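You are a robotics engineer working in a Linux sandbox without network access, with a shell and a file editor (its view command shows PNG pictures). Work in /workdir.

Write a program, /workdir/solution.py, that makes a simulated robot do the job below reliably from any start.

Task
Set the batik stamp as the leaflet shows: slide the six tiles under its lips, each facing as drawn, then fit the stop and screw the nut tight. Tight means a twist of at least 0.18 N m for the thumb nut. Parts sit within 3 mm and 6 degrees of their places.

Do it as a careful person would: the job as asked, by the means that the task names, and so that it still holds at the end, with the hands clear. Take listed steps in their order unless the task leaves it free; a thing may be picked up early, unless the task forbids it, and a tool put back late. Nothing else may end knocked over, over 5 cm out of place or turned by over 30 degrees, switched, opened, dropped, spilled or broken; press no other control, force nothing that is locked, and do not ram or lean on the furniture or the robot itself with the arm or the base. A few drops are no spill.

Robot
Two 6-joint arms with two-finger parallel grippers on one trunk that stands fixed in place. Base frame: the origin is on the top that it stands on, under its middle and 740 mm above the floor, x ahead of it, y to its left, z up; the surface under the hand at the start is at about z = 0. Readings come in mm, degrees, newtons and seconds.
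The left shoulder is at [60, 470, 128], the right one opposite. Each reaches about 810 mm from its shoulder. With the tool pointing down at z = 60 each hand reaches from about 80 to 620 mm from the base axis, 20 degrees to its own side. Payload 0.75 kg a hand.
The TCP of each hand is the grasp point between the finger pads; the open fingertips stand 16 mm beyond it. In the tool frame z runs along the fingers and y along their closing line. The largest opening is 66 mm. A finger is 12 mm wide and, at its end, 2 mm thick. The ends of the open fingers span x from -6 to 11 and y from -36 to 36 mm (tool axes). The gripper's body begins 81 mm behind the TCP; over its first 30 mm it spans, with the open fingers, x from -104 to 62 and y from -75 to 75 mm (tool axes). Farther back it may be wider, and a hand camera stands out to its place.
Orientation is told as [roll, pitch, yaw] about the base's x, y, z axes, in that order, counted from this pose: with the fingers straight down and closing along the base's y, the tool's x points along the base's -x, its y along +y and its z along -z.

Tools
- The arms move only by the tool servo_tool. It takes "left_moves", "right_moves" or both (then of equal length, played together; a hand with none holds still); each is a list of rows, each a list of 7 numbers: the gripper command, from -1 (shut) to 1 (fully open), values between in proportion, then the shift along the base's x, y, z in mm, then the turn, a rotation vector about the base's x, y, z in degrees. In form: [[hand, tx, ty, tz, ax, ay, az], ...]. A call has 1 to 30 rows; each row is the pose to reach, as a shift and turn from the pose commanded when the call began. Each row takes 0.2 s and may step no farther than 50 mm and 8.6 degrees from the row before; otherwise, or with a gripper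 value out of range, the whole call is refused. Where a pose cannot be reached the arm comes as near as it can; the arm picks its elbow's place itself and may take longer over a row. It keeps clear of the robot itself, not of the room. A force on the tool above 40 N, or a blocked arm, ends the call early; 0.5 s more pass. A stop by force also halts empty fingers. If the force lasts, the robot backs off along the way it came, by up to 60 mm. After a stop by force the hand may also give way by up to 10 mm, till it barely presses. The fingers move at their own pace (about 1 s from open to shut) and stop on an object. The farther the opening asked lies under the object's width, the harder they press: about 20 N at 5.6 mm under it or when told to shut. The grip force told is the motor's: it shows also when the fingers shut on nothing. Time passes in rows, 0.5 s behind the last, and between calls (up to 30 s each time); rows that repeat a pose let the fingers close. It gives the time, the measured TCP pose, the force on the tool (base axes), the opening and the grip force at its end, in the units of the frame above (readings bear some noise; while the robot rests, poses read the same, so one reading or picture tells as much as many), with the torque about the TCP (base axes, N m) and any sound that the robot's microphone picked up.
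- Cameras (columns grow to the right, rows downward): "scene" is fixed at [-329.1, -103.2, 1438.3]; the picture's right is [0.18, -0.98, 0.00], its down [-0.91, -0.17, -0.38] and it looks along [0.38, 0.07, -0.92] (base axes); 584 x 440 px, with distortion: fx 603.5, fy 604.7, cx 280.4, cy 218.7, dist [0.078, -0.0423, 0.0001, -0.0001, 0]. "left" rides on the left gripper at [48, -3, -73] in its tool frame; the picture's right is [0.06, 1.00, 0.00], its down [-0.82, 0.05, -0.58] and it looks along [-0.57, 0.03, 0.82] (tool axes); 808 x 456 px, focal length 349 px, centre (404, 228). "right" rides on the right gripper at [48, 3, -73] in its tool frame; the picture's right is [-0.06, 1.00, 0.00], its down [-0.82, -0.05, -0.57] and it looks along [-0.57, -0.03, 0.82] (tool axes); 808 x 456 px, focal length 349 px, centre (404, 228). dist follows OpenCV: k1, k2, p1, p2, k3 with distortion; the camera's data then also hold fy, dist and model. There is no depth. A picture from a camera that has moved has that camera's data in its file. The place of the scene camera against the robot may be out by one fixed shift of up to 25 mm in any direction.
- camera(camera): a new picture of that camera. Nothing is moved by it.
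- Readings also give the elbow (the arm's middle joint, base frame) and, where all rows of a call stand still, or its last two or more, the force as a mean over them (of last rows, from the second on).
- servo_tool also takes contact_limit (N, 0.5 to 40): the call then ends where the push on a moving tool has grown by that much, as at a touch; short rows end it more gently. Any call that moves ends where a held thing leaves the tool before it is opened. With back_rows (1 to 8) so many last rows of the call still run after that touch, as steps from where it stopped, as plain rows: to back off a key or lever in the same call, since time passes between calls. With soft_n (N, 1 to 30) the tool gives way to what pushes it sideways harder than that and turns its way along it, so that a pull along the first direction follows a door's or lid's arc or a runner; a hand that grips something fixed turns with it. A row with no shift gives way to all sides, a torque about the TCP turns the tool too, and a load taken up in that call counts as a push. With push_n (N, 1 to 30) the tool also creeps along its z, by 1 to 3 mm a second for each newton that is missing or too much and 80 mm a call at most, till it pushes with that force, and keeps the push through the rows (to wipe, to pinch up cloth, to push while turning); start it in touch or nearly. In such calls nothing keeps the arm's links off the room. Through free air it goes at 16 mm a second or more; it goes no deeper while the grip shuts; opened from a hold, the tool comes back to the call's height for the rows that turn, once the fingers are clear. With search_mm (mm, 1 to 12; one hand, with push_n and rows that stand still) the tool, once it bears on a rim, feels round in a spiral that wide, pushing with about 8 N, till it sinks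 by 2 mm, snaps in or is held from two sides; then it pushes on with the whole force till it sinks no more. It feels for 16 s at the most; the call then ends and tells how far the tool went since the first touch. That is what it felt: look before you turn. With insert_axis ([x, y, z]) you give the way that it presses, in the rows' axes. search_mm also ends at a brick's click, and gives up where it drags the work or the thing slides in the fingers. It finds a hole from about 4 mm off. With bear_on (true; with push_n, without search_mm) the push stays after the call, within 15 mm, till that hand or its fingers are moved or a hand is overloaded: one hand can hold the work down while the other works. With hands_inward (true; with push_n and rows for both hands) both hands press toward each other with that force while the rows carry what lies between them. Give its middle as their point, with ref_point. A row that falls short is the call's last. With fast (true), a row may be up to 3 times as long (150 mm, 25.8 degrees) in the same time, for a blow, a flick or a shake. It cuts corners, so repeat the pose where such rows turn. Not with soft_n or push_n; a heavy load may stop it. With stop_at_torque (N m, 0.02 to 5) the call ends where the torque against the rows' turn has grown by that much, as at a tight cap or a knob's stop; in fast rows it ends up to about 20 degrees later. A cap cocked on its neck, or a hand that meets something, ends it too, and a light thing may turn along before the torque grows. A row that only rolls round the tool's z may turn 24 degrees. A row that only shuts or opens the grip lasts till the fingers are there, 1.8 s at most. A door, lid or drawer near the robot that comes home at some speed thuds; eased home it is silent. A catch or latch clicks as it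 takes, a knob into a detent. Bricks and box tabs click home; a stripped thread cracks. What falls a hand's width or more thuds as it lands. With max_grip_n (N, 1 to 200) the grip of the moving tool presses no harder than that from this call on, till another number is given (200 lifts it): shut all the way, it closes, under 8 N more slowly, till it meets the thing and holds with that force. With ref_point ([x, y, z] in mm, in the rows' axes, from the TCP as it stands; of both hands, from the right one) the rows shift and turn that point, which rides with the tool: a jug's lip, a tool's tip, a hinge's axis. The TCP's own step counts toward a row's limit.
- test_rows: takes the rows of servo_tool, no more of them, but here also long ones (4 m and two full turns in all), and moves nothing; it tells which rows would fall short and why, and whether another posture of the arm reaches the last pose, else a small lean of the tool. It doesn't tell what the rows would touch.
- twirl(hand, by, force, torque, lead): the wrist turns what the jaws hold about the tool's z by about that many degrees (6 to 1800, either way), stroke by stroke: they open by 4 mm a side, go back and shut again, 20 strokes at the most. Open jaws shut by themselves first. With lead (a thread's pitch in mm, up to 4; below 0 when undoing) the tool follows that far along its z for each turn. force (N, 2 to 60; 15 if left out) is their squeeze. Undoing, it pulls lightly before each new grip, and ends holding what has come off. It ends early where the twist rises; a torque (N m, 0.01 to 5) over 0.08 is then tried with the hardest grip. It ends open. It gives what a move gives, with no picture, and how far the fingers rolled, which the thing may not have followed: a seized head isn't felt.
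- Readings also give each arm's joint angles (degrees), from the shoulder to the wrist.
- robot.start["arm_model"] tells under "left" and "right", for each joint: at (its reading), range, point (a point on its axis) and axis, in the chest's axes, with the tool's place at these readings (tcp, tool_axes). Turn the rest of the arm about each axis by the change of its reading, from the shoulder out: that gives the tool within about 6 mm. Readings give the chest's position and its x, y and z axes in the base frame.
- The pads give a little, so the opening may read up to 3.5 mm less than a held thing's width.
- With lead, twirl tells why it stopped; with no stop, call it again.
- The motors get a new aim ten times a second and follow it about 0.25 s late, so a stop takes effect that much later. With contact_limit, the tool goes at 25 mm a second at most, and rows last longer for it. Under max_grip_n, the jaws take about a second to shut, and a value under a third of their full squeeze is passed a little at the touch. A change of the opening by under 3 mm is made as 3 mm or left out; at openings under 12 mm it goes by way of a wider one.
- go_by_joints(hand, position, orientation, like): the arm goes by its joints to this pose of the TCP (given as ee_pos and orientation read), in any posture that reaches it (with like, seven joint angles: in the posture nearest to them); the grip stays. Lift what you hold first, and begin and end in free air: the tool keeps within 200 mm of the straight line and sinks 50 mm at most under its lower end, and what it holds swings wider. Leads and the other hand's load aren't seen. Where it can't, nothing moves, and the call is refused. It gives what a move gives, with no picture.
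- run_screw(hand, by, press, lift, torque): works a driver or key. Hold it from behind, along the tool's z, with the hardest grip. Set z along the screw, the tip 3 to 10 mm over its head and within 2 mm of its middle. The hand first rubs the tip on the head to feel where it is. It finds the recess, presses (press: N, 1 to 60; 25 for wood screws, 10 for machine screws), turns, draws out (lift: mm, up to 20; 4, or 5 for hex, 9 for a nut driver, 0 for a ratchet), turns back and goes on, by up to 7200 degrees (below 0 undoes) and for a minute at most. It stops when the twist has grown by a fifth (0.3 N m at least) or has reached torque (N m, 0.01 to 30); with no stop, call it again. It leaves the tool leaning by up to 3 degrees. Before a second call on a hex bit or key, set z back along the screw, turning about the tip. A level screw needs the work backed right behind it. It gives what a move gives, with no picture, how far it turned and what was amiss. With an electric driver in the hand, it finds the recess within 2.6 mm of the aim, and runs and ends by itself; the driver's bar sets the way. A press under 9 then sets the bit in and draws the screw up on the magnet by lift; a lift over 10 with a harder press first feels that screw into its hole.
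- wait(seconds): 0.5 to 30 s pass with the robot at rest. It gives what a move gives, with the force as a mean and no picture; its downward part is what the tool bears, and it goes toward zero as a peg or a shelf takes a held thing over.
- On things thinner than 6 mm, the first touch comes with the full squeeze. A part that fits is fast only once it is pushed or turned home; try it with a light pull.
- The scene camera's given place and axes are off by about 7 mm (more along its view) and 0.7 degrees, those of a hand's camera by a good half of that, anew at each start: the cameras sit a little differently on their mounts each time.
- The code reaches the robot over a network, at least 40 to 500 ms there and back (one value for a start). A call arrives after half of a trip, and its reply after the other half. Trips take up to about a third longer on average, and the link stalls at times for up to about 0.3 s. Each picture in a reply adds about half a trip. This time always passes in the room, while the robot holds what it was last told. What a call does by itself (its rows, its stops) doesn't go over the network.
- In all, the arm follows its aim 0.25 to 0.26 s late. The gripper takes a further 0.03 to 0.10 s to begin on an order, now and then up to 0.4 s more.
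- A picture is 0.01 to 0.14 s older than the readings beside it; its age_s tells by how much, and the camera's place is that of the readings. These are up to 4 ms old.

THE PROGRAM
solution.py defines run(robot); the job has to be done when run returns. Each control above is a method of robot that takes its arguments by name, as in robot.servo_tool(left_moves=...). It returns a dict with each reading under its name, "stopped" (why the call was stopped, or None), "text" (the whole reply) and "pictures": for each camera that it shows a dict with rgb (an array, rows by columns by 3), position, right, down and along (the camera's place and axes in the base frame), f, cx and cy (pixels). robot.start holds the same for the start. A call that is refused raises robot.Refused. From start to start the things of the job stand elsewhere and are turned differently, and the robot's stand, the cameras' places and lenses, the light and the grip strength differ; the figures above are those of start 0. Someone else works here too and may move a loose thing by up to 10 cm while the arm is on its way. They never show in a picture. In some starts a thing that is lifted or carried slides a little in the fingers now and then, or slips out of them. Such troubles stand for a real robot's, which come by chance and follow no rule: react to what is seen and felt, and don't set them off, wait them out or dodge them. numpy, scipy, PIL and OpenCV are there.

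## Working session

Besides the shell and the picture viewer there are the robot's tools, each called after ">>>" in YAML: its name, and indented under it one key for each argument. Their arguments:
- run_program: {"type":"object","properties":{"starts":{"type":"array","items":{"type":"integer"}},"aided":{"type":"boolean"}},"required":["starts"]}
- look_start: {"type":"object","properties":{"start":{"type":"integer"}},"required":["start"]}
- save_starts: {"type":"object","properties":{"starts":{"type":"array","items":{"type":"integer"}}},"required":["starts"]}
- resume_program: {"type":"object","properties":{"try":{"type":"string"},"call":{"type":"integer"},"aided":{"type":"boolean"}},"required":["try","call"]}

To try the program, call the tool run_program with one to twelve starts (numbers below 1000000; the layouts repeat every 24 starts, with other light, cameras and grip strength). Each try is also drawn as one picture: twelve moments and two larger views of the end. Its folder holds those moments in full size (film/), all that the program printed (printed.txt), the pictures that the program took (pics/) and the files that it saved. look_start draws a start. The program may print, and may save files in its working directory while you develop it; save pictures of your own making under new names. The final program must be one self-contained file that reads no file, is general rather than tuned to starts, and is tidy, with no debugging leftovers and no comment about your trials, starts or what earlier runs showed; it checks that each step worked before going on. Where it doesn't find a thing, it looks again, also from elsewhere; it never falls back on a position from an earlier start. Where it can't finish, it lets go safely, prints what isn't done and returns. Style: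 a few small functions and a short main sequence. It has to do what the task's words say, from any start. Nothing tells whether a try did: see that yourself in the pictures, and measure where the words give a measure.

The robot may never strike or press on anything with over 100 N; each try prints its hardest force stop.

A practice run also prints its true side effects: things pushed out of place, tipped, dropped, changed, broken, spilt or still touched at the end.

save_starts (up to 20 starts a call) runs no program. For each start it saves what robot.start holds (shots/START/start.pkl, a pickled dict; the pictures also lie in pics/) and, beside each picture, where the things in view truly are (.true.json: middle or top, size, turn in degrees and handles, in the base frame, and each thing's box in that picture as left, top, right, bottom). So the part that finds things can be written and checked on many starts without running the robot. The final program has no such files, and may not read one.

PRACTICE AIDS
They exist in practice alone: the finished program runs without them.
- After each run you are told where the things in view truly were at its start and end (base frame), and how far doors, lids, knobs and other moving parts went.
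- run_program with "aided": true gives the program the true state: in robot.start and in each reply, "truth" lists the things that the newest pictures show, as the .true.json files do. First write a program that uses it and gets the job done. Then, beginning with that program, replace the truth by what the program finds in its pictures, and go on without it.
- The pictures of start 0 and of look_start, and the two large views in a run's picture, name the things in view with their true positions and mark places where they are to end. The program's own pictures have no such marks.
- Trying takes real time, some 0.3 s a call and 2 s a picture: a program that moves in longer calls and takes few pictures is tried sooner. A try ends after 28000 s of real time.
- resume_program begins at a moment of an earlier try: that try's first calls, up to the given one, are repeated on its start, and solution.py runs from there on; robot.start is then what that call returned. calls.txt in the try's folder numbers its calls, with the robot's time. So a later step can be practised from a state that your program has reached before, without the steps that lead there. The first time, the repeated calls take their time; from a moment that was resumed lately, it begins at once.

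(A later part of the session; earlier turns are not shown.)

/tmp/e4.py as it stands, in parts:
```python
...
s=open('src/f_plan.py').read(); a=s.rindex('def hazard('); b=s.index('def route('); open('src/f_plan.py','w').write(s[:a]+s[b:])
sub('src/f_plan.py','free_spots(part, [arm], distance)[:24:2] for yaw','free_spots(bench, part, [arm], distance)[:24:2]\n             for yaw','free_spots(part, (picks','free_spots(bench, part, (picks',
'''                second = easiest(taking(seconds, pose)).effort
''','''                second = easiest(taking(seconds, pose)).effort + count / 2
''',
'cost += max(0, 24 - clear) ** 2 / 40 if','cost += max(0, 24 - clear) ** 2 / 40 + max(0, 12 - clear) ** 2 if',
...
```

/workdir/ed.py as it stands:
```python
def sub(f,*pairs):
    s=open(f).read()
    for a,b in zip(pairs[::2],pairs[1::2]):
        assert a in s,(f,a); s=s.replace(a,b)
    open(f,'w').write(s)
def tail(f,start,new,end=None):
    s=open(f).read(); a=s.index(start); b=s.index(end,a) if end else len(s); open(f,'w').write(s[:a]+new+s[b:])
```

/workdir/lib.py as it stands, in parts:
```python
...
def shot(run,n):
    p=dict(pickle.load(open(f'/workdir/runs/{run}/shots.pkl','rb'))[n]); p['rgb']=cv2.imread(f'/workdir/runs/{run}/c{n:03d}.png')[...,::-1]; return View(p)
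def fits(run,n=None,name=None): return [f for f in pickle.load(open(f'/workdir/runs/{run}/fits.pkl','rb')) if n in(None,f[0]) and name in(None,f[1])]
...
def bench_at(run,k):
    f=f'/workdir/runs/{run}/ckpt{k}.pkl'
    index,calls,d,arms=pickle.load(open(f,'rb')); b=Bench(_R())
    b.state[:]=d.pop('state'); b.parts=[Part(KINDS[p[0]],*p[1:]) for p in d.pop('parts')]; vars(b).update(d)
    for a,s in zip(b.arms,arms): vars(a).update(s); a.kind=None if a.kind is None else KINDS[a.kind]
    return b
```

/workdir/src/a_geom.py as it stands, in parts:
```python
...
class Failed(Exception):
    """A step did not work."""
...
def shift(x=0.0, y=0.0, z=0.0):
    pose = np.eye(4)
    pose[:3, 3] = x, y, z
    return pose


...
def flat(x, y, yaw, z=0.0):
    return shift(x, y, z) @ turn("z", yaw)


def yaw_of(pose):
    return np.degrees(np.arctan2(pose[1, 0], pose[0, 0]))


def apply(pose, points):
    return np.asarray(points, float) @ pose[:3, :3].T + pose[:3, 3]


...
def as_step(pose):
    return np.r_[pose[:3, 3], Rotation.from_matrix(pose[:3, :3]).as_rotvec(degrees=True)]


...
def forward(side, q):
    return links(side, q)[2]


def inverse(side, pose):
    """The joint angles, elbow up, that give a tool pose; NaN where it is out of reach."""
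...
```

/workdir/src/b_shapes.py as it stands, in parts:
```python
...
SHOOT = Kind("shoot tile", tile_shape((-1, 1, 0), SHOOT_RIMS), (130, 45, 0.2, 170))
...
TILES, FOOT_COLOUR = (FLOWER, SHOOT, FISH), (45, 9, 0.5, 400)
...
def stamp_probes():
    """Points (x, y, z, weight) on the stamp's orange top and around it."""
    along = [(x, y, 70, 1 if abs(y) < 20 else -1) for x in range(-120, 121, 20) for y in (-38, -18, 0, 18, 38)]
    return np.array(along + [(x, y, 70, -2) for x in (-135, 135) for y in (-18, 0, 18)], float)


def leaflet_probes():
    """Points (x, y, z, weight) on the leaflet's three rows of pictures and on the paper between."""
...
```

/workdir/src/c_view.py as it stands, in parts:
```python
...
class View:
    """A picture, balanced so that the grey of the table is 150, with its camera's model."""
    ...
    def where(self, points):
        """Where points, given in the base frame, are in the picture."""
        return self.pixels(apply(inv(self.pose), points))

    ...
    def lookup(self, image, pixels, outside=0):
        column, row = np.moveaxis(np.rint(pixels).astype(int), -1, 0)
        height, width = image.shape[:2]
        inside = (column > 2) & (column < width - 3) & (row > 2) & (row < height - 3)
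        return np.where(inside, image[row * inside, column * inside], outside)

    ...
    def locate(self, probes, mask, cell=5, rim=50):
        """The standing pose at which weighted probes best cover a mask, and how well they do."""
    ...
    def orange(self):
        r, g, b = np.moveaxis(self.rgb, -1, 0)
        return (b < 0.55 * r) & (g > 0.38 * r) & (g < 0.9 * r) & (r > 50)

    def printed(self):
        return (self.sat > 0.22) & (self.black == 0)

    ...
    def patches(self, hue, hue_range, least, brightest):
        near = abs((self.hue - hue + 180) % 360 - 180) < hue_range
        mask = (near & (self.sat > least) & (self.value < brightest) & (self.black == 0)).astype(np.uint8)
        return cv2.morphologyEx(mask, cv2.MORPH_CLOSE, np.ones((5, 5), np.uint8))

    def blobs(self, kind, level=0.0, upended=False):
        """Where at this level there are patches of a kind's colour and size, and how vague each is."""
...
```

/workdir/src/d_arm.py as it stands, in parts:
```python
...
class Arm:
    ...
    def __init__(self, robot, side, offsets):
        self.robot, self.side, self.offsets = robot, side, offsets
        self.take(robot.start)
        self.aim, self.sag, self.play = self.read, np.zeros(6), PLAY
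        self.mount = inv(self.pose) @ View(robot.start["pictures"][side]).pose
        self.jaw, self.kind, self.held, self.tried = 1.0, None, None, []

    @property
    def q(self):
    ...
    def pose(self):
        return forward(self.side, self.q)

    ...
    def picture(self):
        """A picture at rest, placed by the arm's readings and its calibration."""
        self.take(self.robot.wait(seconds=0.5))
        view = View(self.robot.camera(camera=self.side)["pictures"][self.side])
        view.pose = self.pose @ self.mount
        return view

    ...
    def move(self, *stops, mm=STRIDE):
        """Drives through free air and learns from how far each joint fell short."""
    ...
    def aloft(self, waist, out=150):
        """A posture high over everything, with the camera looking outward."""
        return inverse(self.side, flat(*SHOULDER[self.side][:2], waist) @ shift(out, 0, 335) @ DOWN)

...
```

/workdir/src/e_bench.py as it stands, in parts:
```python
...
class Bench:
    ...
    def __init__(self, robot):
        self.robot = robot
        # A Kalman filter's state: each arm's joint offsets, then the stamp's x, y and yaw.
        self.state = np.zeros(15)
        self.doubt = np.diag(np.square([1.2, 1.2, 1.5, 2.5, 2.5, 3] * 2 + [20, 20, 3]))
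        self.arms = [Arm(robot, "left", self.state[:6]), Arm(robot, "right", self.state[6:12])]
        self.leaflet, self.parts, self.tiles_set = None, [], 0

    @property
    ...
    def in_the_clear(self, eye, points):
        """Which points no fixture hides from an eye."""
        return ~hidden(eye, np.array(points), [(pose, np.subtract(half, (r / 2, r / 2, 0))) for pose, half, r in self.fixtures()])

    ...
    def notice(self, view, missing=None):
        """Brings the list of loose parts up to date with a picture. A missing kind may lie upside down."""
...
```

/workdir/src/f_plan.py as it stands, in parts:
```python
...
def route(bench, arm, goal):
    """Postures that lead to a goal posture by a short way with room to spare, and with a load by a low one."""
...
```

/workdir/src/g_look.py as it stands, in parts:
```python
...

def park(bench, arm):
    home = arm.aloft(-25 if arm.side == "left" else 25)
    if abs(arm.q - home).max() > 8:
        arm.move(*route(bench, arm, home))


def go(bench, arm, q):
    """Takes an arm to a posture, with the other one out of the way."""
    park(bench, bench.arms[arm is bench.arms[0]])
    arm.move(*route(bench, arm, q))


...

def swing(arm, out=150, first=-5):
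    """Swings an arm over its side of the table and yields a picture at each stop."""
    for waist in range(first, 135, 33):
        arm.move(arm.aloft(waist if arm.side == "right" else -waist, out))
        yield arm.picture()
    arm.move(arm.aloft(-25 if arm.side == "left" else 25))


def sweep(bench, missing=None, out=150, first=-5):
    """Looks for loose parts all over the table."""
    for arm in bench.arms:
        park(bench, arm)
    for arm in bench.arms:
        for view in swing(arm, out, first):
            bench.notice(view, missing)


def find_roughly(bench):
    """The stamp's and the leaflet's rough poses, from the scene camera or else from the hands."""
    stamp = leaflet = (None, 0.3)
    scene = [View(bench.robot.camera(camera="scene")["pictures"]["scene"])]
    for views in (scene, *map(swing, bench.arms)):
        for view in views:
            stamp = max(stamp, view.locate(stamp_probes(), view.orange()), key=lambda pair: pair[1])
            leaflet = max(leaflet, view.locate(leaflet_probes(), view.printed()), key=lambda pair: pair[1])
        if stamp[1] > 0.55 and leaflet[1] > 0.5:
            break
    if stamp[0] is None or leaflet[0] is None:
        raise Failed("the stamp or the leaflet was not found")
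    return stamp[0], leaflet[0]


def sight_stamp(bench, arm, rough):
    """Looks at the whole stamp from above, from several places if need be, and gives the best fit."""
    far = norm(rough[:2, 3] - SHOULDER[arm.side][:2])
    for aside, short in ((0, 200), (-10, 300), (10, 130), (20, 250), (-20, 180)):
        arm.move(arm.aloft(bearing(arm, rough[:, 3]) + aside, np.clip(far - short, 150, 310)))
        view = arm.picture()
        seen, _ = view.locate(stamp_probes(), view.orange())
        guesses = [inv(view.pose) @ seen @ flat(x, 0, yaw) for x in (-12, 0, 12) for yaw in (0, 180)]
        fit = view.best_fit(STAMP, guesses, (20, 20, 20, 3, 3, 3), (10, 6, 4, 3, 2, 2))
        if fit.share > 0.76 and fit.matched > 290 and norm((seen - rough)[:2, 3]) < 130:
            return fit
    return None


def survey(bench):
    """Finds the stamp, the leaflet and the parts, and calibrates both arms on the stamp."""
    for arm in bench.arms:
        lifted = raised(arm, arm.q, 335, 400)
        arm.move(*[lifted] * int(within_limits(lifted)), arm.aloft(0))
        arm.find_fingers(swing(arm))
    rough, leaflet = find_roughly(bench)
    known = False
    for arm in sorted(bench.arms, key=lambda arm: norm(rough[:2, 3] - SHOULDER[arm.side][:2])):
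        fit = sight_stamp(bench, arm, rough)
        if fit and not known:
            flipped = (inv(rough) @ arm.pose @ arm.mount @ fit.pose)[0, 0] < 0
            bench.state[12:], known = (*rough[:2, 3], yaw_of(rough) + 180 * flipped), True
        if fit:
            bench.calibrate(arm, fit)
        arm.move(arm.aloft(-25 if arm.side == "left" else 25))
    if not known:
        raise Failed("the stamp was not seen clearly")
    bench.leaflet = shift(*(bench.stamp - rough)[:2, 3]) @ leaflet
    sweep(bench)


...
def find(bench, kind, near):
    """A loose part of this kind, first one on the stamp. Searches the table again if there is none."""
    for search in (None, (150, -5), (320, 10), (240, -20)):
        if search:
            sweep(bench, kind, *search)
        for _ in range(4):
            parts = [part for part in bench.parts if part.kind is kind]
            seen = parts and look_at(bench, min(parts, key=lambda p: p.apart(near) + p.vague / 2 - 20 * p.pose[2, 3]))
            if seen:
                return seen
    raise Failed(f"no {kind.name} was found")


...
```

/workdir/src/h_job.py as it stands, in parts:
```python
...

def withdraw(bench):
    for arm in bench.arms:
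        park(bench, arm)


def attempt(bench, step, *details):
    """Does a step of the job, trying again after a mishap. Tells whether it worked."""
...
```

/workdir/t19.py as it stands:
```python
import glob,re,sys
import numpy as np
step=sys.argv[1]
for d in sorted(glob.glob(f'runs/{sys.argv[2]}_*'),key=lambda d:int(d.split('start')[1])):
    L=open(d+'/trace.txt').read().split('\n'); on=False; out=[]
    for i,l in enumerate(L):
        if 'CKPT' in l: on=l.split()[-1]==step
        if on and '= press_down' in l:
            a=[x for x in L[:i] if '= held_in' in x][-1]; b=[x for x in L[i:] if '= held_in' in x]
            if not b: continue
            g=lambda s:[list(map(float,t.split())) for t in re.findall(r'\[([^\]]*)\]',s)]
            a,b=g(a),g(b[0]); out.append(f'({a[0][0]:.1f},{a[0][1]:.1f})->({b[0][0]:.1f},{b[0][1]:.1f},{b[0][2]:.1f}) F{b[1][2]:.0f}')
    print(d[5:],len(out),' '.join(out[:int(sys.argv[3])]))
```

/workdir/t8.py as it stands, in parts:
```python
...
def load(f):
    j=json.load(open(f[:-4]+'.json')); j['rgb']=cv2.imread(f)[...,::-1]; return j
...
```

View /workdir/runs/031_start111/film.png

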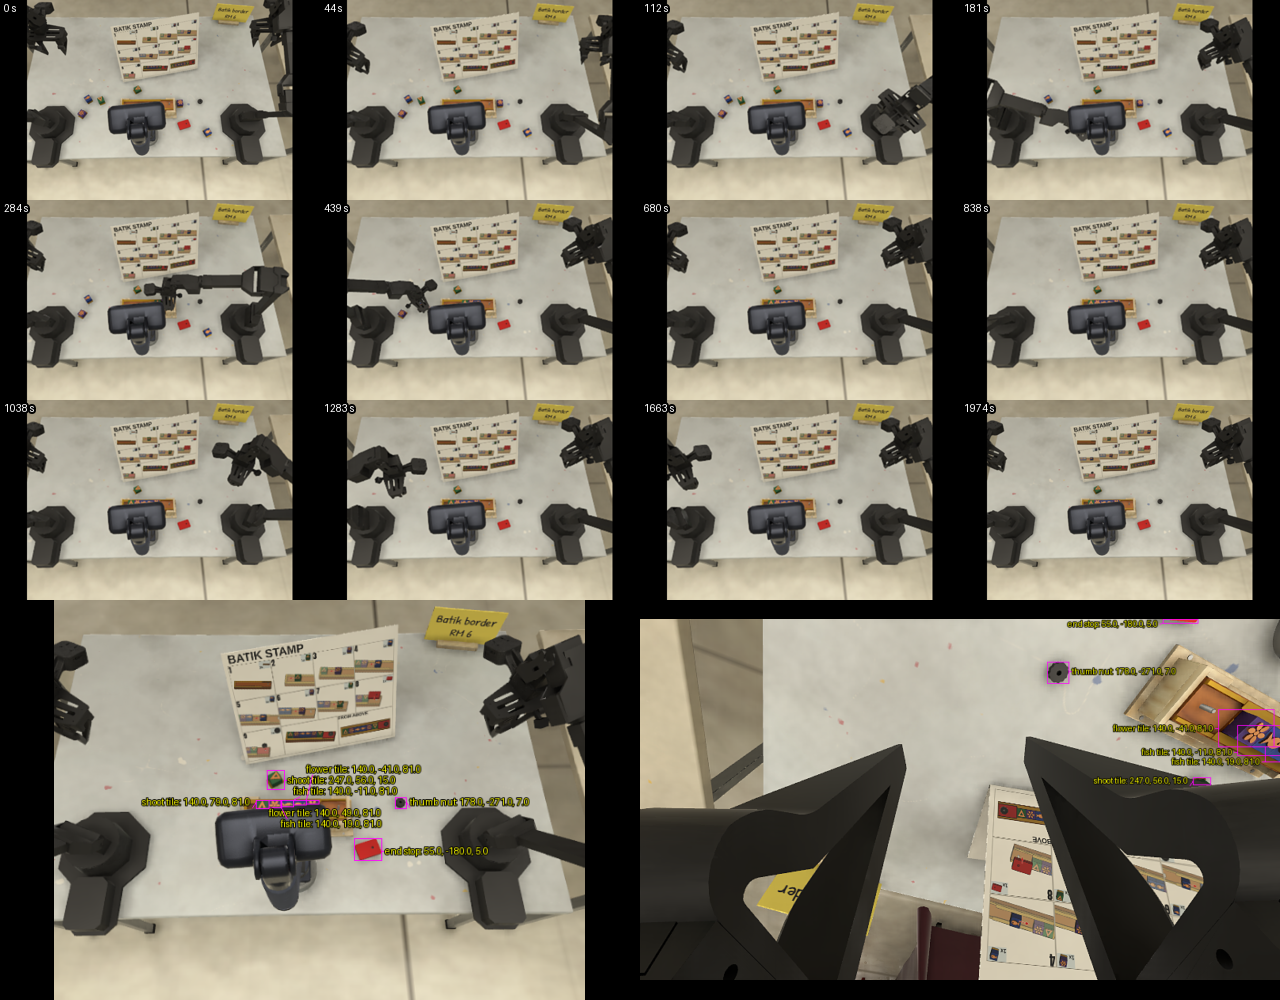

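```bash
cd /workdir && cat > t25.py <<'EOF'
from lib import *
import os
np.set_printoptions(precision=1,suppress=True)
run='031_start111'; b=bench_at(run,6); P=np.array([247,56,20.]); ims=[]
print(as_step(b.leaflet),[(p.kind.name,p.pose[:2,3],round(p.vague)) for p in b.parts])
for k in range(1,7): print(k,[(p.pose[:2,3],round(p.vague)) for p in bench_at(run,k).parts if p.kind is SHOOT])
S=pickle.load(open(f'runs/{run}/shots.pkl','rb'))
for n in [n for n in S if 348<n<440]:
    v=shot(run,n); u=v.where(P)
    if not(0<u[0]<808 and 0<u[1]<456) or v.lookup(v.black,u): continue
    near=lambda L:[(s[:2],round(g)) for s,g in L if norm((s-P)[:2])<60]
    print(n,u,round(apply(inv(v.pose),P)[2]),b.in_the_clear(v.pose[:3,3],[P]),near(v.blobs(SHOOT)),near(v.blobs(SHOOT,0,True)))
    im=np.clip(v.rgb[...,::-1],0,255).astype('u1'); m=cv2.merge([v.patches(*SHOOT.colour)*255,v.black*120,v.patches(*FOOT_COLOUR)*255])
    A=np.array([[3,0,100-3*u[0]],[0,3,100-3*u[1]]]); ims.append(np.vstack([cv2.warpAffine(i,A,(200,200)) for i in (im,m)])); cv2.putText(ims[-1],str(n),(3,15),0,.5,(0,0,255),2)
while len(ims)%6: ims.append(0*ims[0])
cv2.imwrite('v/a.png',np.vstack([np.hstack(ims[k:k+6]) for k in range(0,len(ims),6)]))
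EOF
OMP_NUM_THREADS=1 python t25.py
```

```text
[356.4 -77.2   0.0   0.0   0.0 -80.0] [('stop', array([  50.3, -173.1]), 453), ('nut', array([ 171.1, -277.2]), 300)]
1 [(array([ 190.2,  241.7]), 422), (array([ 235.1,   61.5]), 613)]
2 []
3 []
4 []
5 []
6 []
356 [ 135.2  204.8] 428 [False] [(array([ 260.5,  102.2]), 815)] [(array([ 260.5,  102.2]), 815)]
359 [ 336.3  274.9] 509 [False] [(array([ 278.2,   84.1]), 517)] [(array([ 278.2,   84.1]), 517)]
365 [ 698.4  150.6] 427 [False] [(array([ 221.5,    2.9]), 591), (array([ 300.5,   46.3]), 599)] [(array([ 221.5,    2.9]), 591), (array([ 300.5,   46.3]), 599)]
375 [ 437.1  289.8] 586 [False] [] []
388 [ 208.9  130.4] 379 [False] [(array([ 269.2,   76.4]), 439)] [(array([ 269.2,   76.4]), 439)]
391 [ 434.0  172.0] 427 [False] [(array([ 273.7,   71.1]), 440)] [(array([ 273.7,   71.1]), 440)]
394 [ 661.5   91.9] 385 [False] [(array([ 212.8,   54.3]), 485), (array([ 288.0,   63.0]), 525)] [(array([ 212.8,   54.3]), 485), (array([ 288.0,   63.0]), 525)]
404 [ 340.6  216.6] 472 [False] [(array([ 203.9,   89.0]), 491)] [(array([ 203.9,   89.0]), 491)]
407 [  59.4  136.5] 384 [False] [] []
420 [ 444.1  223.3] 471 [False] [(array([ 275.8,   69.6]), 780)] [(array([ 275.8,   69.6]), 780)]
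423 [ 642.2  150.1] 424 [False] [(array([ 215.3,   33.8]), 519), (array([ 292.4,   58.1]), 547)] [(array([ 215.3,   33.8]), 519), (array([ 292.4,   58.1]), 547)]
430 [ 786.5   79.2] 399 [False] [] []
436 [ 326.6  259.0] 519 [False] [] []
439 [  73.3  183.1] 423 [False] [] []
```

View /workdir/v/a.png

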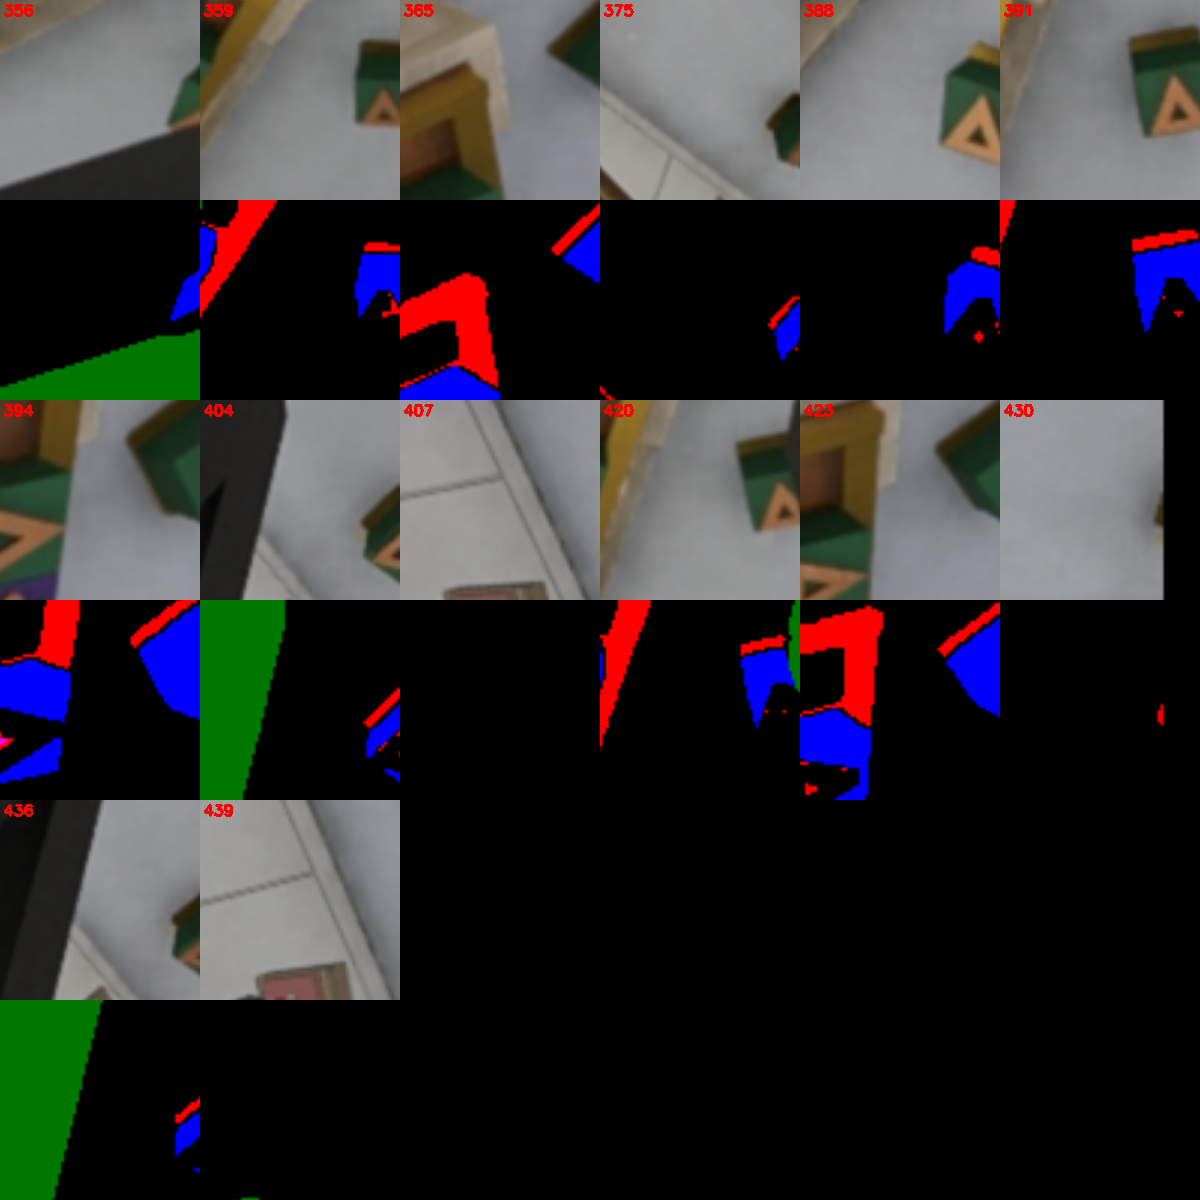

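```bash
cd /workdir && cat > t26.py <<'EOF'
from lib import *
import multiprocessing as mp
np.set_printoptions(precision=0,suppress=True)
LAY=pickle.load(open('layouts.pkl','rb'))
def one(run):
    lay=int(run.split('start')[1])%24; S=pickle.load(open(f'runs/{run}/shots.pkl','rb')); n=[n for n in S if 'dist' in S[n]][0]
    v=shot(run,n); s,a=v.locate(stamp_probes(),v.orange()); l,c=v.locate(leaflet_probes(),v.printed()); b=bench_at(run,1)
    T={t[0]:np.array(t[1:4]) for t in LAY[lay]}; TL=[T[k] for k in T if 'leaf' in k][0]; TS=[T[k] for k in T if 'stamp' in k][0]
    e=lambda p,t:np.r_[p[:2,3]-t[:2],(yaw_of(p)-t[2]+90)%180-90]
    return f'{run} lay {lay} rough stamp {e(s,TS)} {a:.2f} leaflet {e(l,TL)} {c:.2f} used {e(b.leaflet,TL)}'
if __name__=='__main__':
    print(LAY[15])
    print('\n'.join(mp.Pool(2).map(one,sorted(d[5:] for p in ('023','025','028','031') for d in glob.glob(f'runs/{p}_*')))))
EOF
OMP_NUM_THREADS=1 python t26.py
```

```text
[('fish', 13.0, -290.0, 116.0), ('fish', 197.0, 310.0, -56.0), ('flower', 116.0, 331.0, -123.0), ('flower', 167.0, -165.0, -86.0), ('leaflet', 432.0, -52.0, -79.0), ('nut', 178.0, -271.0, 58.0), ('shoot', 188.0, 243.0, 114.0), ('shoot', 247.0, 56.0, 30.0), ('stamp', 140.0, 0.0, -90.0), ('stop', 55.0, -180.0, -73.0)]
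023_start84 lay 12 rough stamp [-10.  -5.   0.] 0.89 leaflet [-13. -11.  -2.] 0.73 used [ 3. -7. -2.]
023_start85 lay 13 rough stamp [-10. -10.  -0.] 0.98 leaflet [-16. -16.  -1.] 0.79 used [ -6. -10.  -1.]
023_start86 lay 14 rough stamp [-25. 125.   8.] 0.35 leaflet [-25.  22.  -1.] 0.79 used [10. 36. -1.]
023_start87 lay 15 rough stamp [-15.   5.   0.] 0.99 leaflet [-22.   2.  -1.] 0.79 used [-7. -7. -1.]
023_start88 lay 16 rough stamp [ -5. -25.  -2.] 0.37 leaflet [-21. -14.  -1.] 0.77 used [ -6. -11.  -1.]
023_start89 lay 17 rough stamp [-20.  10.   0.] 0.98 leaflet [-26.   5.  -1.] 0.71 used [-8. -8. -1.]
023_start90 lay 18 rough stamp [-10.   0.  -2.] 0.99 leaflet [-16.  -6.  -1.] 0.78 used [-2. -2. -1.]
023_start91 lay 19 rough stamp [-10.  -5.   2.] 0.91 leaflet [-17.  -8.  -1.] 0.81 used [ 1. -3. -1.]
023_start92 lay 20 rough stamp [ 5.  0. -0.] 1.00 leaflet [ 2. -4. -1.] 0.82 used [ 1. -5. -1.]
023_start93 lay 21 rough stamp [ 5.  0. -0.] 0.93 leaflet [-9. -2. -0.] 0.73 used [-12.   0.  -0.]
023_start94 lay 22 rough stamp [-15. -25.  -2.] 0.99 leaflet [-21. -27.  -1.] 0.78 used [-4. -6. -1.]
023_start95 lay 23 rough stamp [-25.  10.   0.] 0.96 leaflet [-39.  13.   1.] 0.72 used [-9.  8.  1.]
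025_start100 lay 4 rough stamp [  5. -10.   0.] 0.99 leaflet [ 7. -7.  0.] 0.68 used [ 2. -3.  0.]
025_start101 lay 5 rough stamp [-10.   5.   0.] 0.82 leaflet [-14.   9.  -1.] 0.77 used [-6.  5. -1.]
025_start102 lay 6 rough stamp [ 0. 15. -2.] 0.98 leaflet [-11.   8.  -1.] 0.77 used [-11.  -6.  -1.]
025_start103 lay 7 rough stamp [ -5. -10.  -2.] 0.96 leaflet [-12. -16.  -1.] 0.80 used [-18.  -4.  -1.]
025_start104 lay 8 rough stamp [  5. -10.   0.] 0.97 leaflet [ 4. -9.  0.] 0.76 used [ 4.  2.  0.]
025_start105 lay 9 rough stamp [ 5.  5. -0.] 0.97 leaflet [ 1.  4. -1.] 0.73 used [ 4. -2. -1.]
025_start106 lay 10 rough stamp [-30.  55.  -0.] 0.85 leaflet [-41.  64.  -1.] 0.59 used [-11.  11.  -1.]
025_start107 lay 11 rough stamp [-5.  0. -2.] 0.99 leaflet [-8. -4. -1.] 0.81 used [-5. -5. -1.]
025_start96 lay 0 rough stamp [ 5.  5.  0.] 1.00 leaflet [ 2.  8. -0.] 0.78 used [-4.  9. -0.]
025_start97 lay 1 rough stamp [-10. -25.  -2.] 0.98 leaflet [-20. -25.   0.] 0.79 used [-3. -1.  0.]
025_start98 lay 2 rough stamp [ 10. -20.   0.] 0.76 leaflet [ 21. -11.  -2.] 0.62 used [ 6.  5. -2.]
025_start99 lay 3 rough stamp [  0.  10.   0.] 0.96 leaflet [-6.  8. -2.] 0.76 used [-8.  0. -2.]
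028_start120 lay 0 rough stamp [-20.  10.  -2.] 0.97 leaflet [-28.   3.  -2.] 0.74 used [-10.  -2.  -2.]
028_start121 lay 1 rough stamp [-10. -15.   0.] 0.95 leaflet [-25. -15.   0.] 0.42 used [-4. 16.  4.]
028_start122 lay 2 rough stamp [ 25. -25.   0.] 0.79 leaflet [ 26. -16.  -2.] 0.67 used [-0.  2. -2.]
028_start123 lay 3 rough stamp [-5.  0.  0.] 0.86 leaflet [-6. -2. -2.] 0.65 used [-3. -1. -2.]
028_start124 lay 4 rough stamp [10.  5. -2.] 0.99 leaflet [12.  8. -4.] 0.66 used [-0.  1. -4.]
028_start125 lay 5 rough stamp [10. -5.  0.] 0.99 leaflet [ 11. -11.  -1.] 0.80 used [ 1. -7. -1.]
028_start126 lay 6 rough stamp [-15. -10.   0.] 0.98 leaflet [-16.  -7.  -1.] 0.77 used [ 1.  0. -1.]
028_start127 lay 7 rough stamp [-15.   5.  -2.] 0.96 leaflet [-22.  -1.  -1.] 0.80 used [-15.  -4.  -1.]
028_start128 lay 8 rough stamp [-5.  5.  0.] 0.97 leaflet [-11.   1.   0.] 0.72 used [-3. -3.  0.]
028_start129 lay 9 rough stamp [ -5. -10.  -0.] 0.97 leaflet [ -9. -11.  -1.] 0.82 used [ 3. -2. -1.]
028_start130 lay 10 rough stamp [-15.  20.   0.] 0.98 leaflet [-26.  24.   1.] 0.80 used [-7.  2.  1.]
028_start131 lay 11 rough stamp [-10.  -5.   0.] 0.97 leaflet [-18.  -9.  -1.] 0.67 used [-8. -5. -1.]
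031_start108 lay 12 rough stamp [10.  5. -2.] 0.97 leaflet [ 7. -1. -2.] 0.72 used [ 0. -8. -2.]
031_start109 lay 13 rough stamp [ 15. -10.   0.] 0.95 leaflet [ 19. -11.   1.] 0.75 used [ 10.   3.   1.]
031_start110 lay 14 rough stamp [-15.  -5.   0.] 0.99 leaflet [-20.  -8.  -1.] 0.81 used [-3. -3. -1.]
031_start111 lay 15 rough stamp [-20.  -5.  -2.] 0.49 leaflet [-37.  -3.  -1.] 0.77 used [-76. -25.  -1.]
031_start112 lay 16 rough stamp [-10. -10.  -2.] 0.97 leaflet [-16. -14.  -1.] 0.79 used [-1. -5. -1.]
031_start113 lay 17 rough stamp [-5.  5. -0.] 0.98 leaflet [-16.   5.   1.] 0.78 used [-11.  -4.   1.]
031_start114 lay 18 rough stamp [  0. -25.  -2.] 0.97 leaflet [ -6. -31.  -1.] 0.81 used [-3. -4. -1.]
031_start115 lay 19 rough stamp [-25.  -5.  -2.] 0.96 leaflet [-32. -18.  -3.] 0.73 used [ -3. -14.  -3.]
031_start116 lay 20 rough stamp [10. -5.  0.] 0.99 leaflet [ 7. -4. -1.] 0.77 used [-0. -2. -1.]
031_start117 lay 21 rough stamp [  5. -10.  -0.] 0.99 leaflet [  6. -12.  -0.] 0.76 used [ 1. -1. -0.]
031_start118 lay 22 rough stamp [ 5.  0. -2.] 0.98 leaflet [ 4.  3.  3.] 0.53 used [ 0.  2.  3.]
031_start119 lay 23 rough stamp [-5.  0.  0.] 0.91 leaflet [-9.  3.  1.] 0.69 used [ 1.  8.  1.]
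```

```bash
cd /workdir && cat > t27.py <<'EOF'
from lib import *
import multiprocessing as mp
np.set_printoptions(precision=0,suppress=True)
LAY=pickle.load(open('layouts.pkl','rb'))
def one(run):
    lay=int(run.split('start')[1])%24; S=pickle.load(open(f'runs/{run}/shots.pkl','rb')); b=bench_at(run,1)
    last=pickle.load(open(f'runs/{run}/ckpt1.pkl','rb'))[1]; N=[n for n in S if n<=last][-10:]
    TL=[np.array(t[1:4]) for t in LAY[lay] if t[0]=='leaflet'][0]; o=[]
    e=lambda p,t:np.r_[p[:2,3]-t[:2],(yaw_of(p)-t[2]+180)%360-180]
    for i,n in enumerate(N):
        a=b.arms[i//5]; v=shot(run,n); v.pose=forward(a.side,inverse(a.side,v.pose@inv(a.told_mount))+a.offsets)@a.mount
        l,c=v.locate(leaflet_probes(),v.printed()); o.append((c,i,e(l,TL)))
    o.sort(key=lambda x:-x[0])
    return f'{run} lay {lay} used {e(b.leaflet,TL)} '+' | '.join(f'{c:.2f} #{i} {x}' for c,i,x in o[:3])
if __name__=='__main__':
    print('\n'.join(mp.Pool(2).map(one,sorted(d[5:] for p in ('023','025') for d in glob.glob(f'runs/{p}_*')))))
EOF
time OMP_NUM_THREADS=1 python t27.py
```

```text
023_start84 lay 12 used [ 3. -7. -2.] 0.76 #7 [-3. -6.  2.] | 0.65 #2 [  7.  14.   4.] | 0.42 #8 [ 7.  4. -2.]
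023_start85 lay 13 used [ -6. -10.  -1.] 0.77 #7 [ -6. -21.  -3.] | 0.63 #2 [-11.  -1.  -3.] | 0.48 #6 [ -6. -11.  -3.]
023_start86 lay 14 used [10. 36. -1.] 0.71 #7 [-10.  -3.  -1.] | 0.67 #2 [-5.  7. -1.] | 0.59 #6 [-5. -8. -3.]
023_start87 lay 15 used [-7. -7. -1.] 0.73 #7 [-12. -13.  -1.] | 0.68 #2 [ 3. -3.  3.] | 0.49 #6 [-17. -23.  -1.]
023_start88 lay 16 used [ -6. -11.  -1.] 0.78 #7 [-6. -9. -1.] | 0.71 #2 [ 4.  6.  1.] | 0.32 #3 [-246.   11.    1.]
023_start89 lay 17 used [-8. -8. -1.] 0.66 #2 [-6. 10. -1.] | 0.64 #7 [-16.  -5.   1.] | 0.57 #1 [-6.  5. -1.]
023_start90 lay 18 used [-2. -2. -1.] 0.67 #7 [ -6. -11.  -1.] | 0.66 #2 [-6. 14. -1.] | 0.62 #1 [-1.  9. -1.]
023_start91 lay 19 used [ 1. -3. -1.] 0.79 #7 [ -2. -23.  -3.] | 0.68 #2 [-2.  7.  1.] | 0.51 #6 [ -2. -13.  -1.]
023_start92 lay 20 used [ 1. -5. -1.] 0.74 #2 [-3.  6.  1.] | 0.74 #7 [-3. -9. -1.] | 0.44 #6 [-3. -9. -1.]
023_start93 lay 21 used [-12.   0.  -0.] 0.68 #7 [-4. -2. -0.] | 0.67 #2 [-9. 13.  2.] | 0.52 #1 [-4. 13.  2.]
023_start94 lay 22 used [-4. -6. -1.] 0.74 #7 [ -6. -17.  -3.] | 0.68 #6 [ 4. -7. -5.] | 0.63 #2 [ -1. -12.  -1.]
023_start95 lay 23 used [-9.  8.  1.] 0.67 #7 [ 1.  3.  1.] | 0.63 #6 [-9. -2. -1.] | 0.58 #2 [-9. 28.  1.]
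025_start100 lay 4 used [ 2. -3.  0.] 0.79 #9 [ 2. -7.  0.] | 0.79 #4 [ 2. -7. -2.] | 0.50 #3 [12.  8. -2.]
025_start101 lay 5 used [-6.  5. -1.] 0.67 #6 [ -9. -11.  -1.] | 0.58 #7 [-9. -6. -1.] | 0.54 #2 [-4.  4.  3.]
025_start102 lay 6 used [-11.  -6.  -1.] 0.74 #6 [ -1. -12.  -3.] | 0.62 #7 [-1. -7. -1.] | 0.59 #2 [-11.   3.  -1.]
025_start103 lay 7 used [-18.  -4.  -1.] 0.77 #2 [-17.  -1.   1.] | 0.72 #7 [-17. -16.  -1.] | 0.41 #1 [-27. 169.   3.]
025_start104 lay 8 used [ 4.  2.  0.] 0.65 #7 [ -1. -14.  -2.] | 0.64 #2 [-1.  1.  2.] | 0.63 #1 [-6.  6.  2.]
025_start105 lay 9 used [ 4. -2. -1.] 0.71 #7 [  1. -16.  -1.] | 0.67 #2 [ 1.  4.  1.] | 0.46 #6 [  1. -16.  -1.]
025_start106 lay 10 used [-11.  11.  -1.] 0.65 #7 [ -6. -11.  -1.] | 0.64 #2 [-6.  9.  1.] | 0.53 #6 [ -6. -11.  -3.]
025_start107 lay 11 used [-5. -5. -1.] 0.78 #2 [-8.  6.  1.] | 0.75 #7 [-8. -9. -1.] | 0.37 #1 [-8. 11.  3.]
025_start96 lay 0 used [-4.  9. -0.] 0.74 #1 [-8.  8. -0.] | 0.67 #2 [-8. 13.  2.] | 0.46 #7 [-13. -17.  -0.]
025_start97 lay 1 used [-3. -1.  0.] 0.70 #7 [  0. -10.   0.] | 0.62 #2 [ 5.  0.  0.] | 0.56 #6 [ 0. -5.  0.]
025_start98 lay 2 used [ 6.  5. -2.] 0.47 #7 [-9.  4.  0.] | 0.33 #9 [-214.  184. -162.] | 0.29 #4 [-214. -236.  170.]
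025_start99 lay 3 used [-8.  0. -2.] 0.70 #2 [-11.   8.   0.] | 0.66 #7 [-11.  -7.   0.] | 0.53 #1 [-6.  3. -2.]
real	0m39.789s
user	1m16.819s
sys	0m0.472s
```

```bash
cd /workdir && python - <<'EOF'
from ed import *
tail('src/g_look.py','def swing(','''def swing(arm, out=150, first=-5):
    """Swings an arm over its side of the table and yields a picture at each stop."""
    for waist in range(first, 135, 33):
        arm.move(arm.aloft(waist if arm.side == "right" else -waist, out))
        yield arm.picture()
    arm.move(arm.home)


def look_round(bench, *how):
    """Pictures of the whole table, from both hands."""
    withdraw(bench)
    return [view for arm in bench.arms for view in swing(arm, *how)]


def sweep(bench, missing, *how):
    """Looks for loose parts all over the table."""
    for view in look_round(bench, *how):
        bench.notice(view, missing)


def rough_stamp(bench, scene):
    """The stamp's rough pose, from the scene camera or else from the hands."""
    found = []
    for views in ([scene], *map(swing, bench.arms)):
        found += [view.locate(stamp_probes(), view.orange()) for view in views]
        pose, score = max(found, key=lambda pair: pair[1])
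        if score > 0.6:
            break
    if score < 0.3:
        raise Failed("the stamp was not found")
    return pose


def find_leaflet(bench, scene):
    """Places the leaflet by its best sightings, and gives the hands' pictures.

    The scene camera counts only where it also shows the stamp, which tells how far it is off.
    """
    stamp, score = scene.locate(stamp_probes(), scene.orange())
    scene.pose = shift(*(bench.stamp - stamp)[:2, 3]) @ scene.pose
    views = []
    for how in SWEEPS:
        views += look_round(bench, *how)
        found = [view.locate(leaflet_probes(), view.printed()) for view in views + [scene] * int(score > 0.6)]
        best, most = max(found, key=lambda pair: pair[1])
        if most > 0.43:
            mean = np.mean([pose for pose, fit in found if fit > 0.8 * most and abs(pose - best).max() < 50], 0)
            bench.leaflet = flat(*mean[:2, 3], yaw_of(mean))
            return views
    raise Failed("the leaflet was not found")


''','def sight_stamp')
tail('src/g_look.py','def park(','''SWEEPS = ((150, -5), (320, 10), (240, -20))    # how far out the hand swings, and from which bearing on


def park(bench, arm):
    if abs(arm.q - arm.home).max() > 8:
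        arm.move(*route(bench, arm, arm.home))


def withdraw(bench):
    for arm in bench.arms:
        park(bench, arm)


''','def go(')
sub('src/g_look.py',"    rough, leaflet = find_roughly(bench)\n    known = False\n","    scene = View(bench.robot.camera(camera=\"scene\")[\"pictures\"][\"scene\"])\n    rough, known = rough_stamp(bench, scene), False\n",
'arm.move(arm.aloft(-25 if arm.side == "left" else 25))','arm.move(arm.home)',
"    bench.leaflet = shift(*(bench.stamp - rough)[:2, 3]) @ leaflet\n    sweep(bench)\n","    for view in find_leaflet(bench, scene):\n        bench.notice(view)\n",
"for search in (None, (150, -5), (320, 10), (240, -20)):","for search in (None, *SWEEPS):")
sub('src/h_job.py','''def withdraw(bench):
    for arm in bench.arms:
        park(bench, arm)


''','')
sub('src/d_arm.py',"        self.jaw, self.kind, self.held, self.tried = 1.0, None, None, []\n","        self.jaw, self.kind, self.held, self.tried = 1.0, None, None, []\n        self.home = self.aloft(-25 if side == \"left\" else 25)\n")
sub('src/e_bench.py',"        self.leaflet, self.parts, self.tiles_set = None, [], 0\n","        self.leaflet = shift(z=-1000)    # no obstacle until it is found\n        self.parts, self.tiles_set = [], 0\n")
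EOF
grep -v " move \|TEXT wait" runs/031_start114/trace.txt | cut -c1-170 | sed -n '/CKPT 7/,/CKPT 8/p' | grep "stamp_in\|press_down\|RAISED\|hover_over\|look_at_held\|lower_into" | head -75
```

```text
344   646   = stamp_in 
357   673   = look_at_held [  4.0  -0.0 -20.7  -1.9  -0.5 179.8]
357   673   = stamp_in held at [ 67.8  -3.1 100.8   0.1   0.5  -1.0]
360   677   = look_at_held [  4.0  -0.1 -20.6  -1.9   0.3 179.8]
360   677   = stamp_in held at [ 70.2  -0.1 104.6   1.5  -0.1  -0.9]
365   687   lower_into  right [93.0  0.0 82.0  0.0  0.0  0.0] (0.5, 0.4, 1.5, 1.2, 1.5, 0.8)
366   689    hover_over  right [93.0  0.0 86.5  0.0  0.0  0.0] (0.5, 0.4, 1.5, 1.2, 1.5, 0.8)
368   690     = look_at_held [  3.9  -0.1 -20.4  -2.1   0.4 179.6]
368   690     = stamp_in held at [92.7 -0.0 91.4 -0.1  0.8 -0.1]
369   694    = press_down 9.4 F[-0.9 -7.2 11.3] gap 38.9
371   695    = look_at_held [  4.0  -0.2 -20.3  -2.9   0.6 179.6]
371   695    = stamp_in held at [92.2  0.8 86.9  0.1  0.7 -0.1]
372   698    hover_over  right [93.0  0.0 86.5  0.0  0.0  0.0] (0.5, 0.4, 1.5, 1.2, 1.5, 0.8)
374   700     = look_at_held [  3.9  -0.1 -20.5  -1.7   0.5 179.7]
374   700     = stamp_in held at [92.2  0.6 93.8  0.2  0.3  0.2]
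375   703    = press_down 11.8 F[-1.3 -8.4 11.4] gap 38.9
377   704    = look_at_held [  5.3   0.0 -18.7 -11.6   0.5 179.2]
377   704    = stamp_in held at [90.8  0.7 89.0  0.0  5.8  0.1]
378   707    hover_over  right [94.0  0.0 86.5  0.0  0.0  0.0] (0.5, 0.4, 1.5, 1.2, 1.5, 0.8)
380   708     = look_at_held [  5.4  -0.1 -18.9 -13.2   1.0 179.2]
380   708     = stamp_in held at [94.5  0.6 89.9  0.5  1.3 -0.1]
388   722     = look_at_held [  5.4  -0.1 -18.9 -12.6   1.0 179.2]
388   722     = stamp_in held at [93.3  0.3 92.1  0.2  0.1 -0.3]
389   725    = press_down 10.1 F[-0.7 -3.3  8.8] gap 38.9
391   726    = look_at_held [  5.5  -0.1 -19.0 -13.3   0.8 179.2]
391   726    = stamp_in held at [93.7  0.9 86.6  0.1 -0.0 -0.2]
392   729    hover_over  right [92.0  0.0 86.5  0.0  0.0  0.0] (0.5, 0.4, 1.5, 1.2, 1.5, 0.8)
394   731     = look_at_held [  5.4  -0.1 -18.7 -12.3   0.6 179.3]
394   731     = stamp_in held at [91.6 -1.5 91.0 -0.1 -0.0  0.1]
399   738     = look_at_held [  5.3  -0.0 -18.6 -12.0   1.2 179.2]
399   738     = stamp_in held at [92.0  0.3 92.1  0.8 -0.2  0.0]
400   742    = press_down 10.1 F[-0.6 -7.1 10.0] gap 38.9
402   743    = look_at_held [  5.4  -0.1 -18.9 -13.1   1.1 179.2]
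402   743    = stamp_in held at [91.8  0.4 86.6  0.7 -0.2  0.1]
403   746    hover_over  right [93.0  0.8 86.5  0.0  0.0  0.0] (0.5, 0.4, 1.5, 1.2, 1.5, 0.8)
405   747     = look_at_held [  5.3  -0.0 -18.7 -11.9   0.9 179.2]
405   747     = stamp_in held at [92.5  0.9 93.3 -0.0 -0.0 -0.1]
406   750    = press_down 11.3 F[-1.3 -7.6  9.6] gap 38.9
408   752    = look_at_held [  5.4  -0.1 -18.9 -13.0   0.8 179.2]
408   752    = stamp_in held at [92.7  1.0 86.7 -0.3 -0.3 -0.1]
409   755    hover_over  right [93.0 -0.8 86.5  0.0  0.0  0.0] (0.5, 0.4, 1.5, 1.2, 1.5, 0.8)
411   756     = look_at_held [  5.3  -0.0 -18.6 -11.5   1.0 179.2]
411   756     = stamp_in held at [92.9  0.5 90.4  0.2 -0.4 -0.5]
421   774     = look_at_held [  5.4  -0.1 -18.8 -12.0   0.8 179.4]
421   774     = stamp_in held at [92.4 -0.9 92.6 -0.4  0.1 -0.1]
422   777    = press_down 10.6 F[-1.2 -7.9 11.3] gap 38.9
424   778    = look_at_held [  5.4  -0.1 -18.7 -12.0   0.9 179.3]
424   778    = stamp_in held at [92.1 -0.8 86.8 -0.3 -0.7 -0.1]
425   781    hover_over  right [95.0  0.0 86.5  0.0  0.0  0.0] (0.5, 0.4, 1.5, 1.2, 1.5, 0.8)
427   782     = look_at_held [  5.4  -0.1 -18.9 -12.3   0.9 179.3]
427   782     = stamp_in held at [93.6 -0.1 92.7  0.2  1.2  0.3]
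430   786     = look_at_held [  5.4  -0.1 -18.8 -12.2   0.9 179.2]
430   786     = stamp_in held at [94.5  0.2 92.9  0.3  0.9  0.2]
431   789    = press_down 10.9 F[-0.6 -7.6 13.3] gap 38.9
433   791    = look_at_held [  5.4  -0.1 -18.8 -12.1   0.7 179.4]
433   791    = stamp_in held at [94.8  0.1 87.0 -0.0 -0.1  0.2]
434   794    hover_over  right [91.0  0.0 86.5  0.0  0.0  0.0] (0.5, 0.4, 1.5, 1.2, 1.5, 0.8)
436   795     = look_at_held [  5.3  -0.1 -18.6 -11.1   0.7 179.4]
436   795     = stamp_in held at [91.4 -0.4 89.0 -0.1 -0.3 -0.1]
446   812     = look_at_held [  5.3  -0.0 -18.5 -10.6   0.9 179.4]
446   812     = stamp_in held at [91.1  0.6 91.7  0.1 -0.4 -0.0]
456   830     = look_at_held [  5.4  -0.1 -18.9 -11.9   0.8 179.3]
456   830     = stamp_in held at [90.7  0.4 91.6 -1.0  0.7 -0.2]
457   833    = press_down 9.6 F[-1.0 -6.8 15.1] gap 38.9
459   834    = look_at_held [  5.2  -0.1 -18.4  -9.5   1.3 179.4]
459   834    = stamp_in held at [91.0  0.3 87.5 -0.7 -1.3 -0.2]
459   834   lower_into RAISED Failed('the stop does not go in')
472   860   = stamp_in 
504   926   = look_at_held [   5.5    0.0  -19.4   -5.5   -0.5 -179.8]
504   926   = stamp_in held at [ 67.4  -0.0 122.4   0.4  -3.1   0.1]
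509   934   = look_at_held [   4.0   -0.0  -19.7    2.2   -0.7 -179.8]
509   934   = stamp_in held at [ 70.7   0.9 106.8  -0.3   5.2   0.0]
514   944   lower_into  right [93.0  0.0 82.0  0.0  0.0  0.0] (0.5, 0.4, 1.5, 1.2, 1.5, 0.8)
515   946    hover_over  right [93.0  0.0 86.5  0.0  0.0  0.0] (0.5, 0.4, 1.5, 1.2, 1.5, 0.8)
517   947     = look_at_held [   3.8   -0.0  -19.7    1.9   -0.6 -179.9]
```

```bash
cd /workdir && for s in 7 8; do python t19.py $s 031 9 | cut -c1-330; python t19.py $s 028 9 | cut -c1-330; done; for s in 1 2 3 4 5 6; do python t19.py $s 031 9 | awk '$2>1' | cut -c1-300; done
```

```text
031_start108 1 (92.2,0.2)->(93.3,0.1,77.5) F0
031_start109 1 (92.6,-0.1)->(93.8,-0.4,81.2) F-1
031_start110 1 (92.4,0.1)->(92.9,0.6,80.9) F1
031_start111 0 
031_start112 1 (92.4,0.3)->(94.0,-0.6,78.9) F1
031_start113 1 (92.0,0.4)->(93.6,0.0,77.6) F0
031_start114 9 (92.7,-0.0)->(92.2,0.8,86.9) F11 (92.2,0.6)->(90.8,0.7,89.0) F13 (93.3,0.3)->(93.7,0.9,86.6) F10 (92.0,0.3)->(91.8,0.4,86.6) F10 (92.5,0.9)->(92.7,1.0,86.7) F10 (92.4,-0.9)->(92.1,-0.8,86.8) F11 (94.5,0.2)->(94.8,0.1,87.0) F13 (90.7,0.4)->(91.0,0.3,87.5) F13 (92.8,-0.1)->(91.1,-0.3,80.2) F-0
031_start115 1 (92.5,0.4)->(94.0,0.1,82.3) F0
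031_start116 1 (92.9,-0.1)->(94.0,-0.2,81.4) F1
031_start117 2 (92.3,-0.2)->(91.5,-0.2,89.4) F15 (92.5,0.2)->(92.6,-0.2,78.8) F1
031_start118 3 (92.7,0.2)->(92.3,0.4,88.5) F17 (92.4,-0.2)->(91.4,0.1,88.9) F18 (93.5,0.2)->(93.9,0.2,79.5) F1
031_start119 1 (92.5,-0.0)->(93.9,-0.5,77.9) F1
028_start120 0 
028_start121 2 (91.5,0.4)->(90.1,0.6,88.9) F22 (91.4,0.3)->(92.2,-0.3,78.5) F1
028_start122 1 (92.4,-0.7)->(93.9,0.4,77.6) F0
028_start123 2 (92.1,0.1)->(90.2,0.2,89.0) F10 (92.7,0.1)->(93.2,-0.6,79.5) F1
028_start124 1 (91.9,-0.4)->(94.0,0.0,80.2) F-1
028_start125 3 (91.3,0.3)->(90.7,0.5,89.3) F18 (91.7,-0.0)->(91.1,0.2,89.0) F19 (92.1,0.4)->(93.4,-0.0,79.7) F1
028_start126 1 (92.1,0.0)->(91.5,-0.7,79.2) F3
028_start127 2 (91.8,-0.1)->(91.9,0.0,88.5) F17 (92.2,0.6)->(93.3,0.3,79.4) F-1
028_start128 2 (92.4,0.3)->(91.2,0.3,89.3) F12 (92.4,0.1)->(92.4,-0.2,78.3) F1
028_start129 3 (91.3,0.3)->(89.3,0.3,89.1) F16 (91.3,0.4)->(89.6,0.5,89.0) F19 (92.5,0.3)->(93.9,-0.2,80.0) F-1
028_start130 1 (92.1,0.8)->(93.7,-0.0,77.7) F-1
028_start131 6 (91.6,0.2)->(91.3,0.3,89.2) F13 (91.9,0.2)->(98.5,0.1,87.3) F15 (92.6,0.2)->(98.5,0.4,87.4) F14 (90.7,-0.2)->(96.6,-0.2,87.3) F14 (91.7,1.2)->(97.3,1.3,87.2) F13 (91.9,-0.4)->(87.7,-0.6,81.7) F3
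031_start108 1 (104.7,0.1)->(104.7,0.3,80.9) F7
031_start109 1 (104.5,0.1)->(104.8,-0.1,81.3) F10
031_start110 1 (104.6,0.6)->(105.0,0.3,81.5) F2
031_start111 0 
031_start112 1 (104.0,0.2)->(105.1,0.1,81.9) F11
031_start113 1 (104.6,-0.3)->(105.0,0.3,81.3) F5
031_start114 1 (104.6,-0.2)->(105.1,0.1,81.6) F2
031_start115 1 (104.3,0.0)->(105.0,0.4,81.5) F5
031_start116 1 (104.6,0.3)->(105.0,0.1,81.6) F2
031_start117 1 (104.7,0.2)->(105.0,0.1,81.3) F7
031_start118 1 (104.7,-0.3)->(105.0,0.2,81.4) F7
031_start119 1 (103.8,-0.0)->(105.2,0.2,81.6) F10
028_start120 0 
028_start121 1 (103.2,0.9)->(104.8,0.2,81.0) F8
028_start122 1 (104.8,-0.9)->(104.9,0.2,81.4) F3
028_start123 1 (104.5,-0.2)->(104.8,0.2,81.0) F8
028_start124 10 (104.0,-0.1)->(104.1,0.2,88.7) F13 (103.9,-0.3)->(103.5,-1.2,89.3) F10 (105.4,0.0)->(104.9,-0.3,89.2) F10 (102.6,-0.2)->(101.5,0.3,88.8) F15 (103.8,0.8)->(104.1,0.9,89.5) F16 (103.7,-1.0)->(106.1,-1.2,89.9) F17 (105.9,0.3)->(106.9,0.3,84.7) F8 (102.2,0.4)->(100.6,0.1,88.5) F16 (103.9,-0.1)->(103.3,-0.2,86.7) F13
028_start125 1 (103.3,0.6)->(105.1,0.3,81.9) F7
028_start126 1 (103.5,0.3)->(105.0,0.2,81.5) F3
028_start127 1 (104.1,-0.0)->(104.9,0.2,81.8) F11
028_start128 1 (103.9,0.2)->(104.7,0.2,81.0) F3
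028_start129 1 (103.5,0.3)->(105.0,0.0,81.5) F4
028_start130 1 (104.0,0.2)->(103.7,0.3,82.0) F18
028_start131 1 (104.1,0.4)->(104.7,0.2,81.9) F8
```

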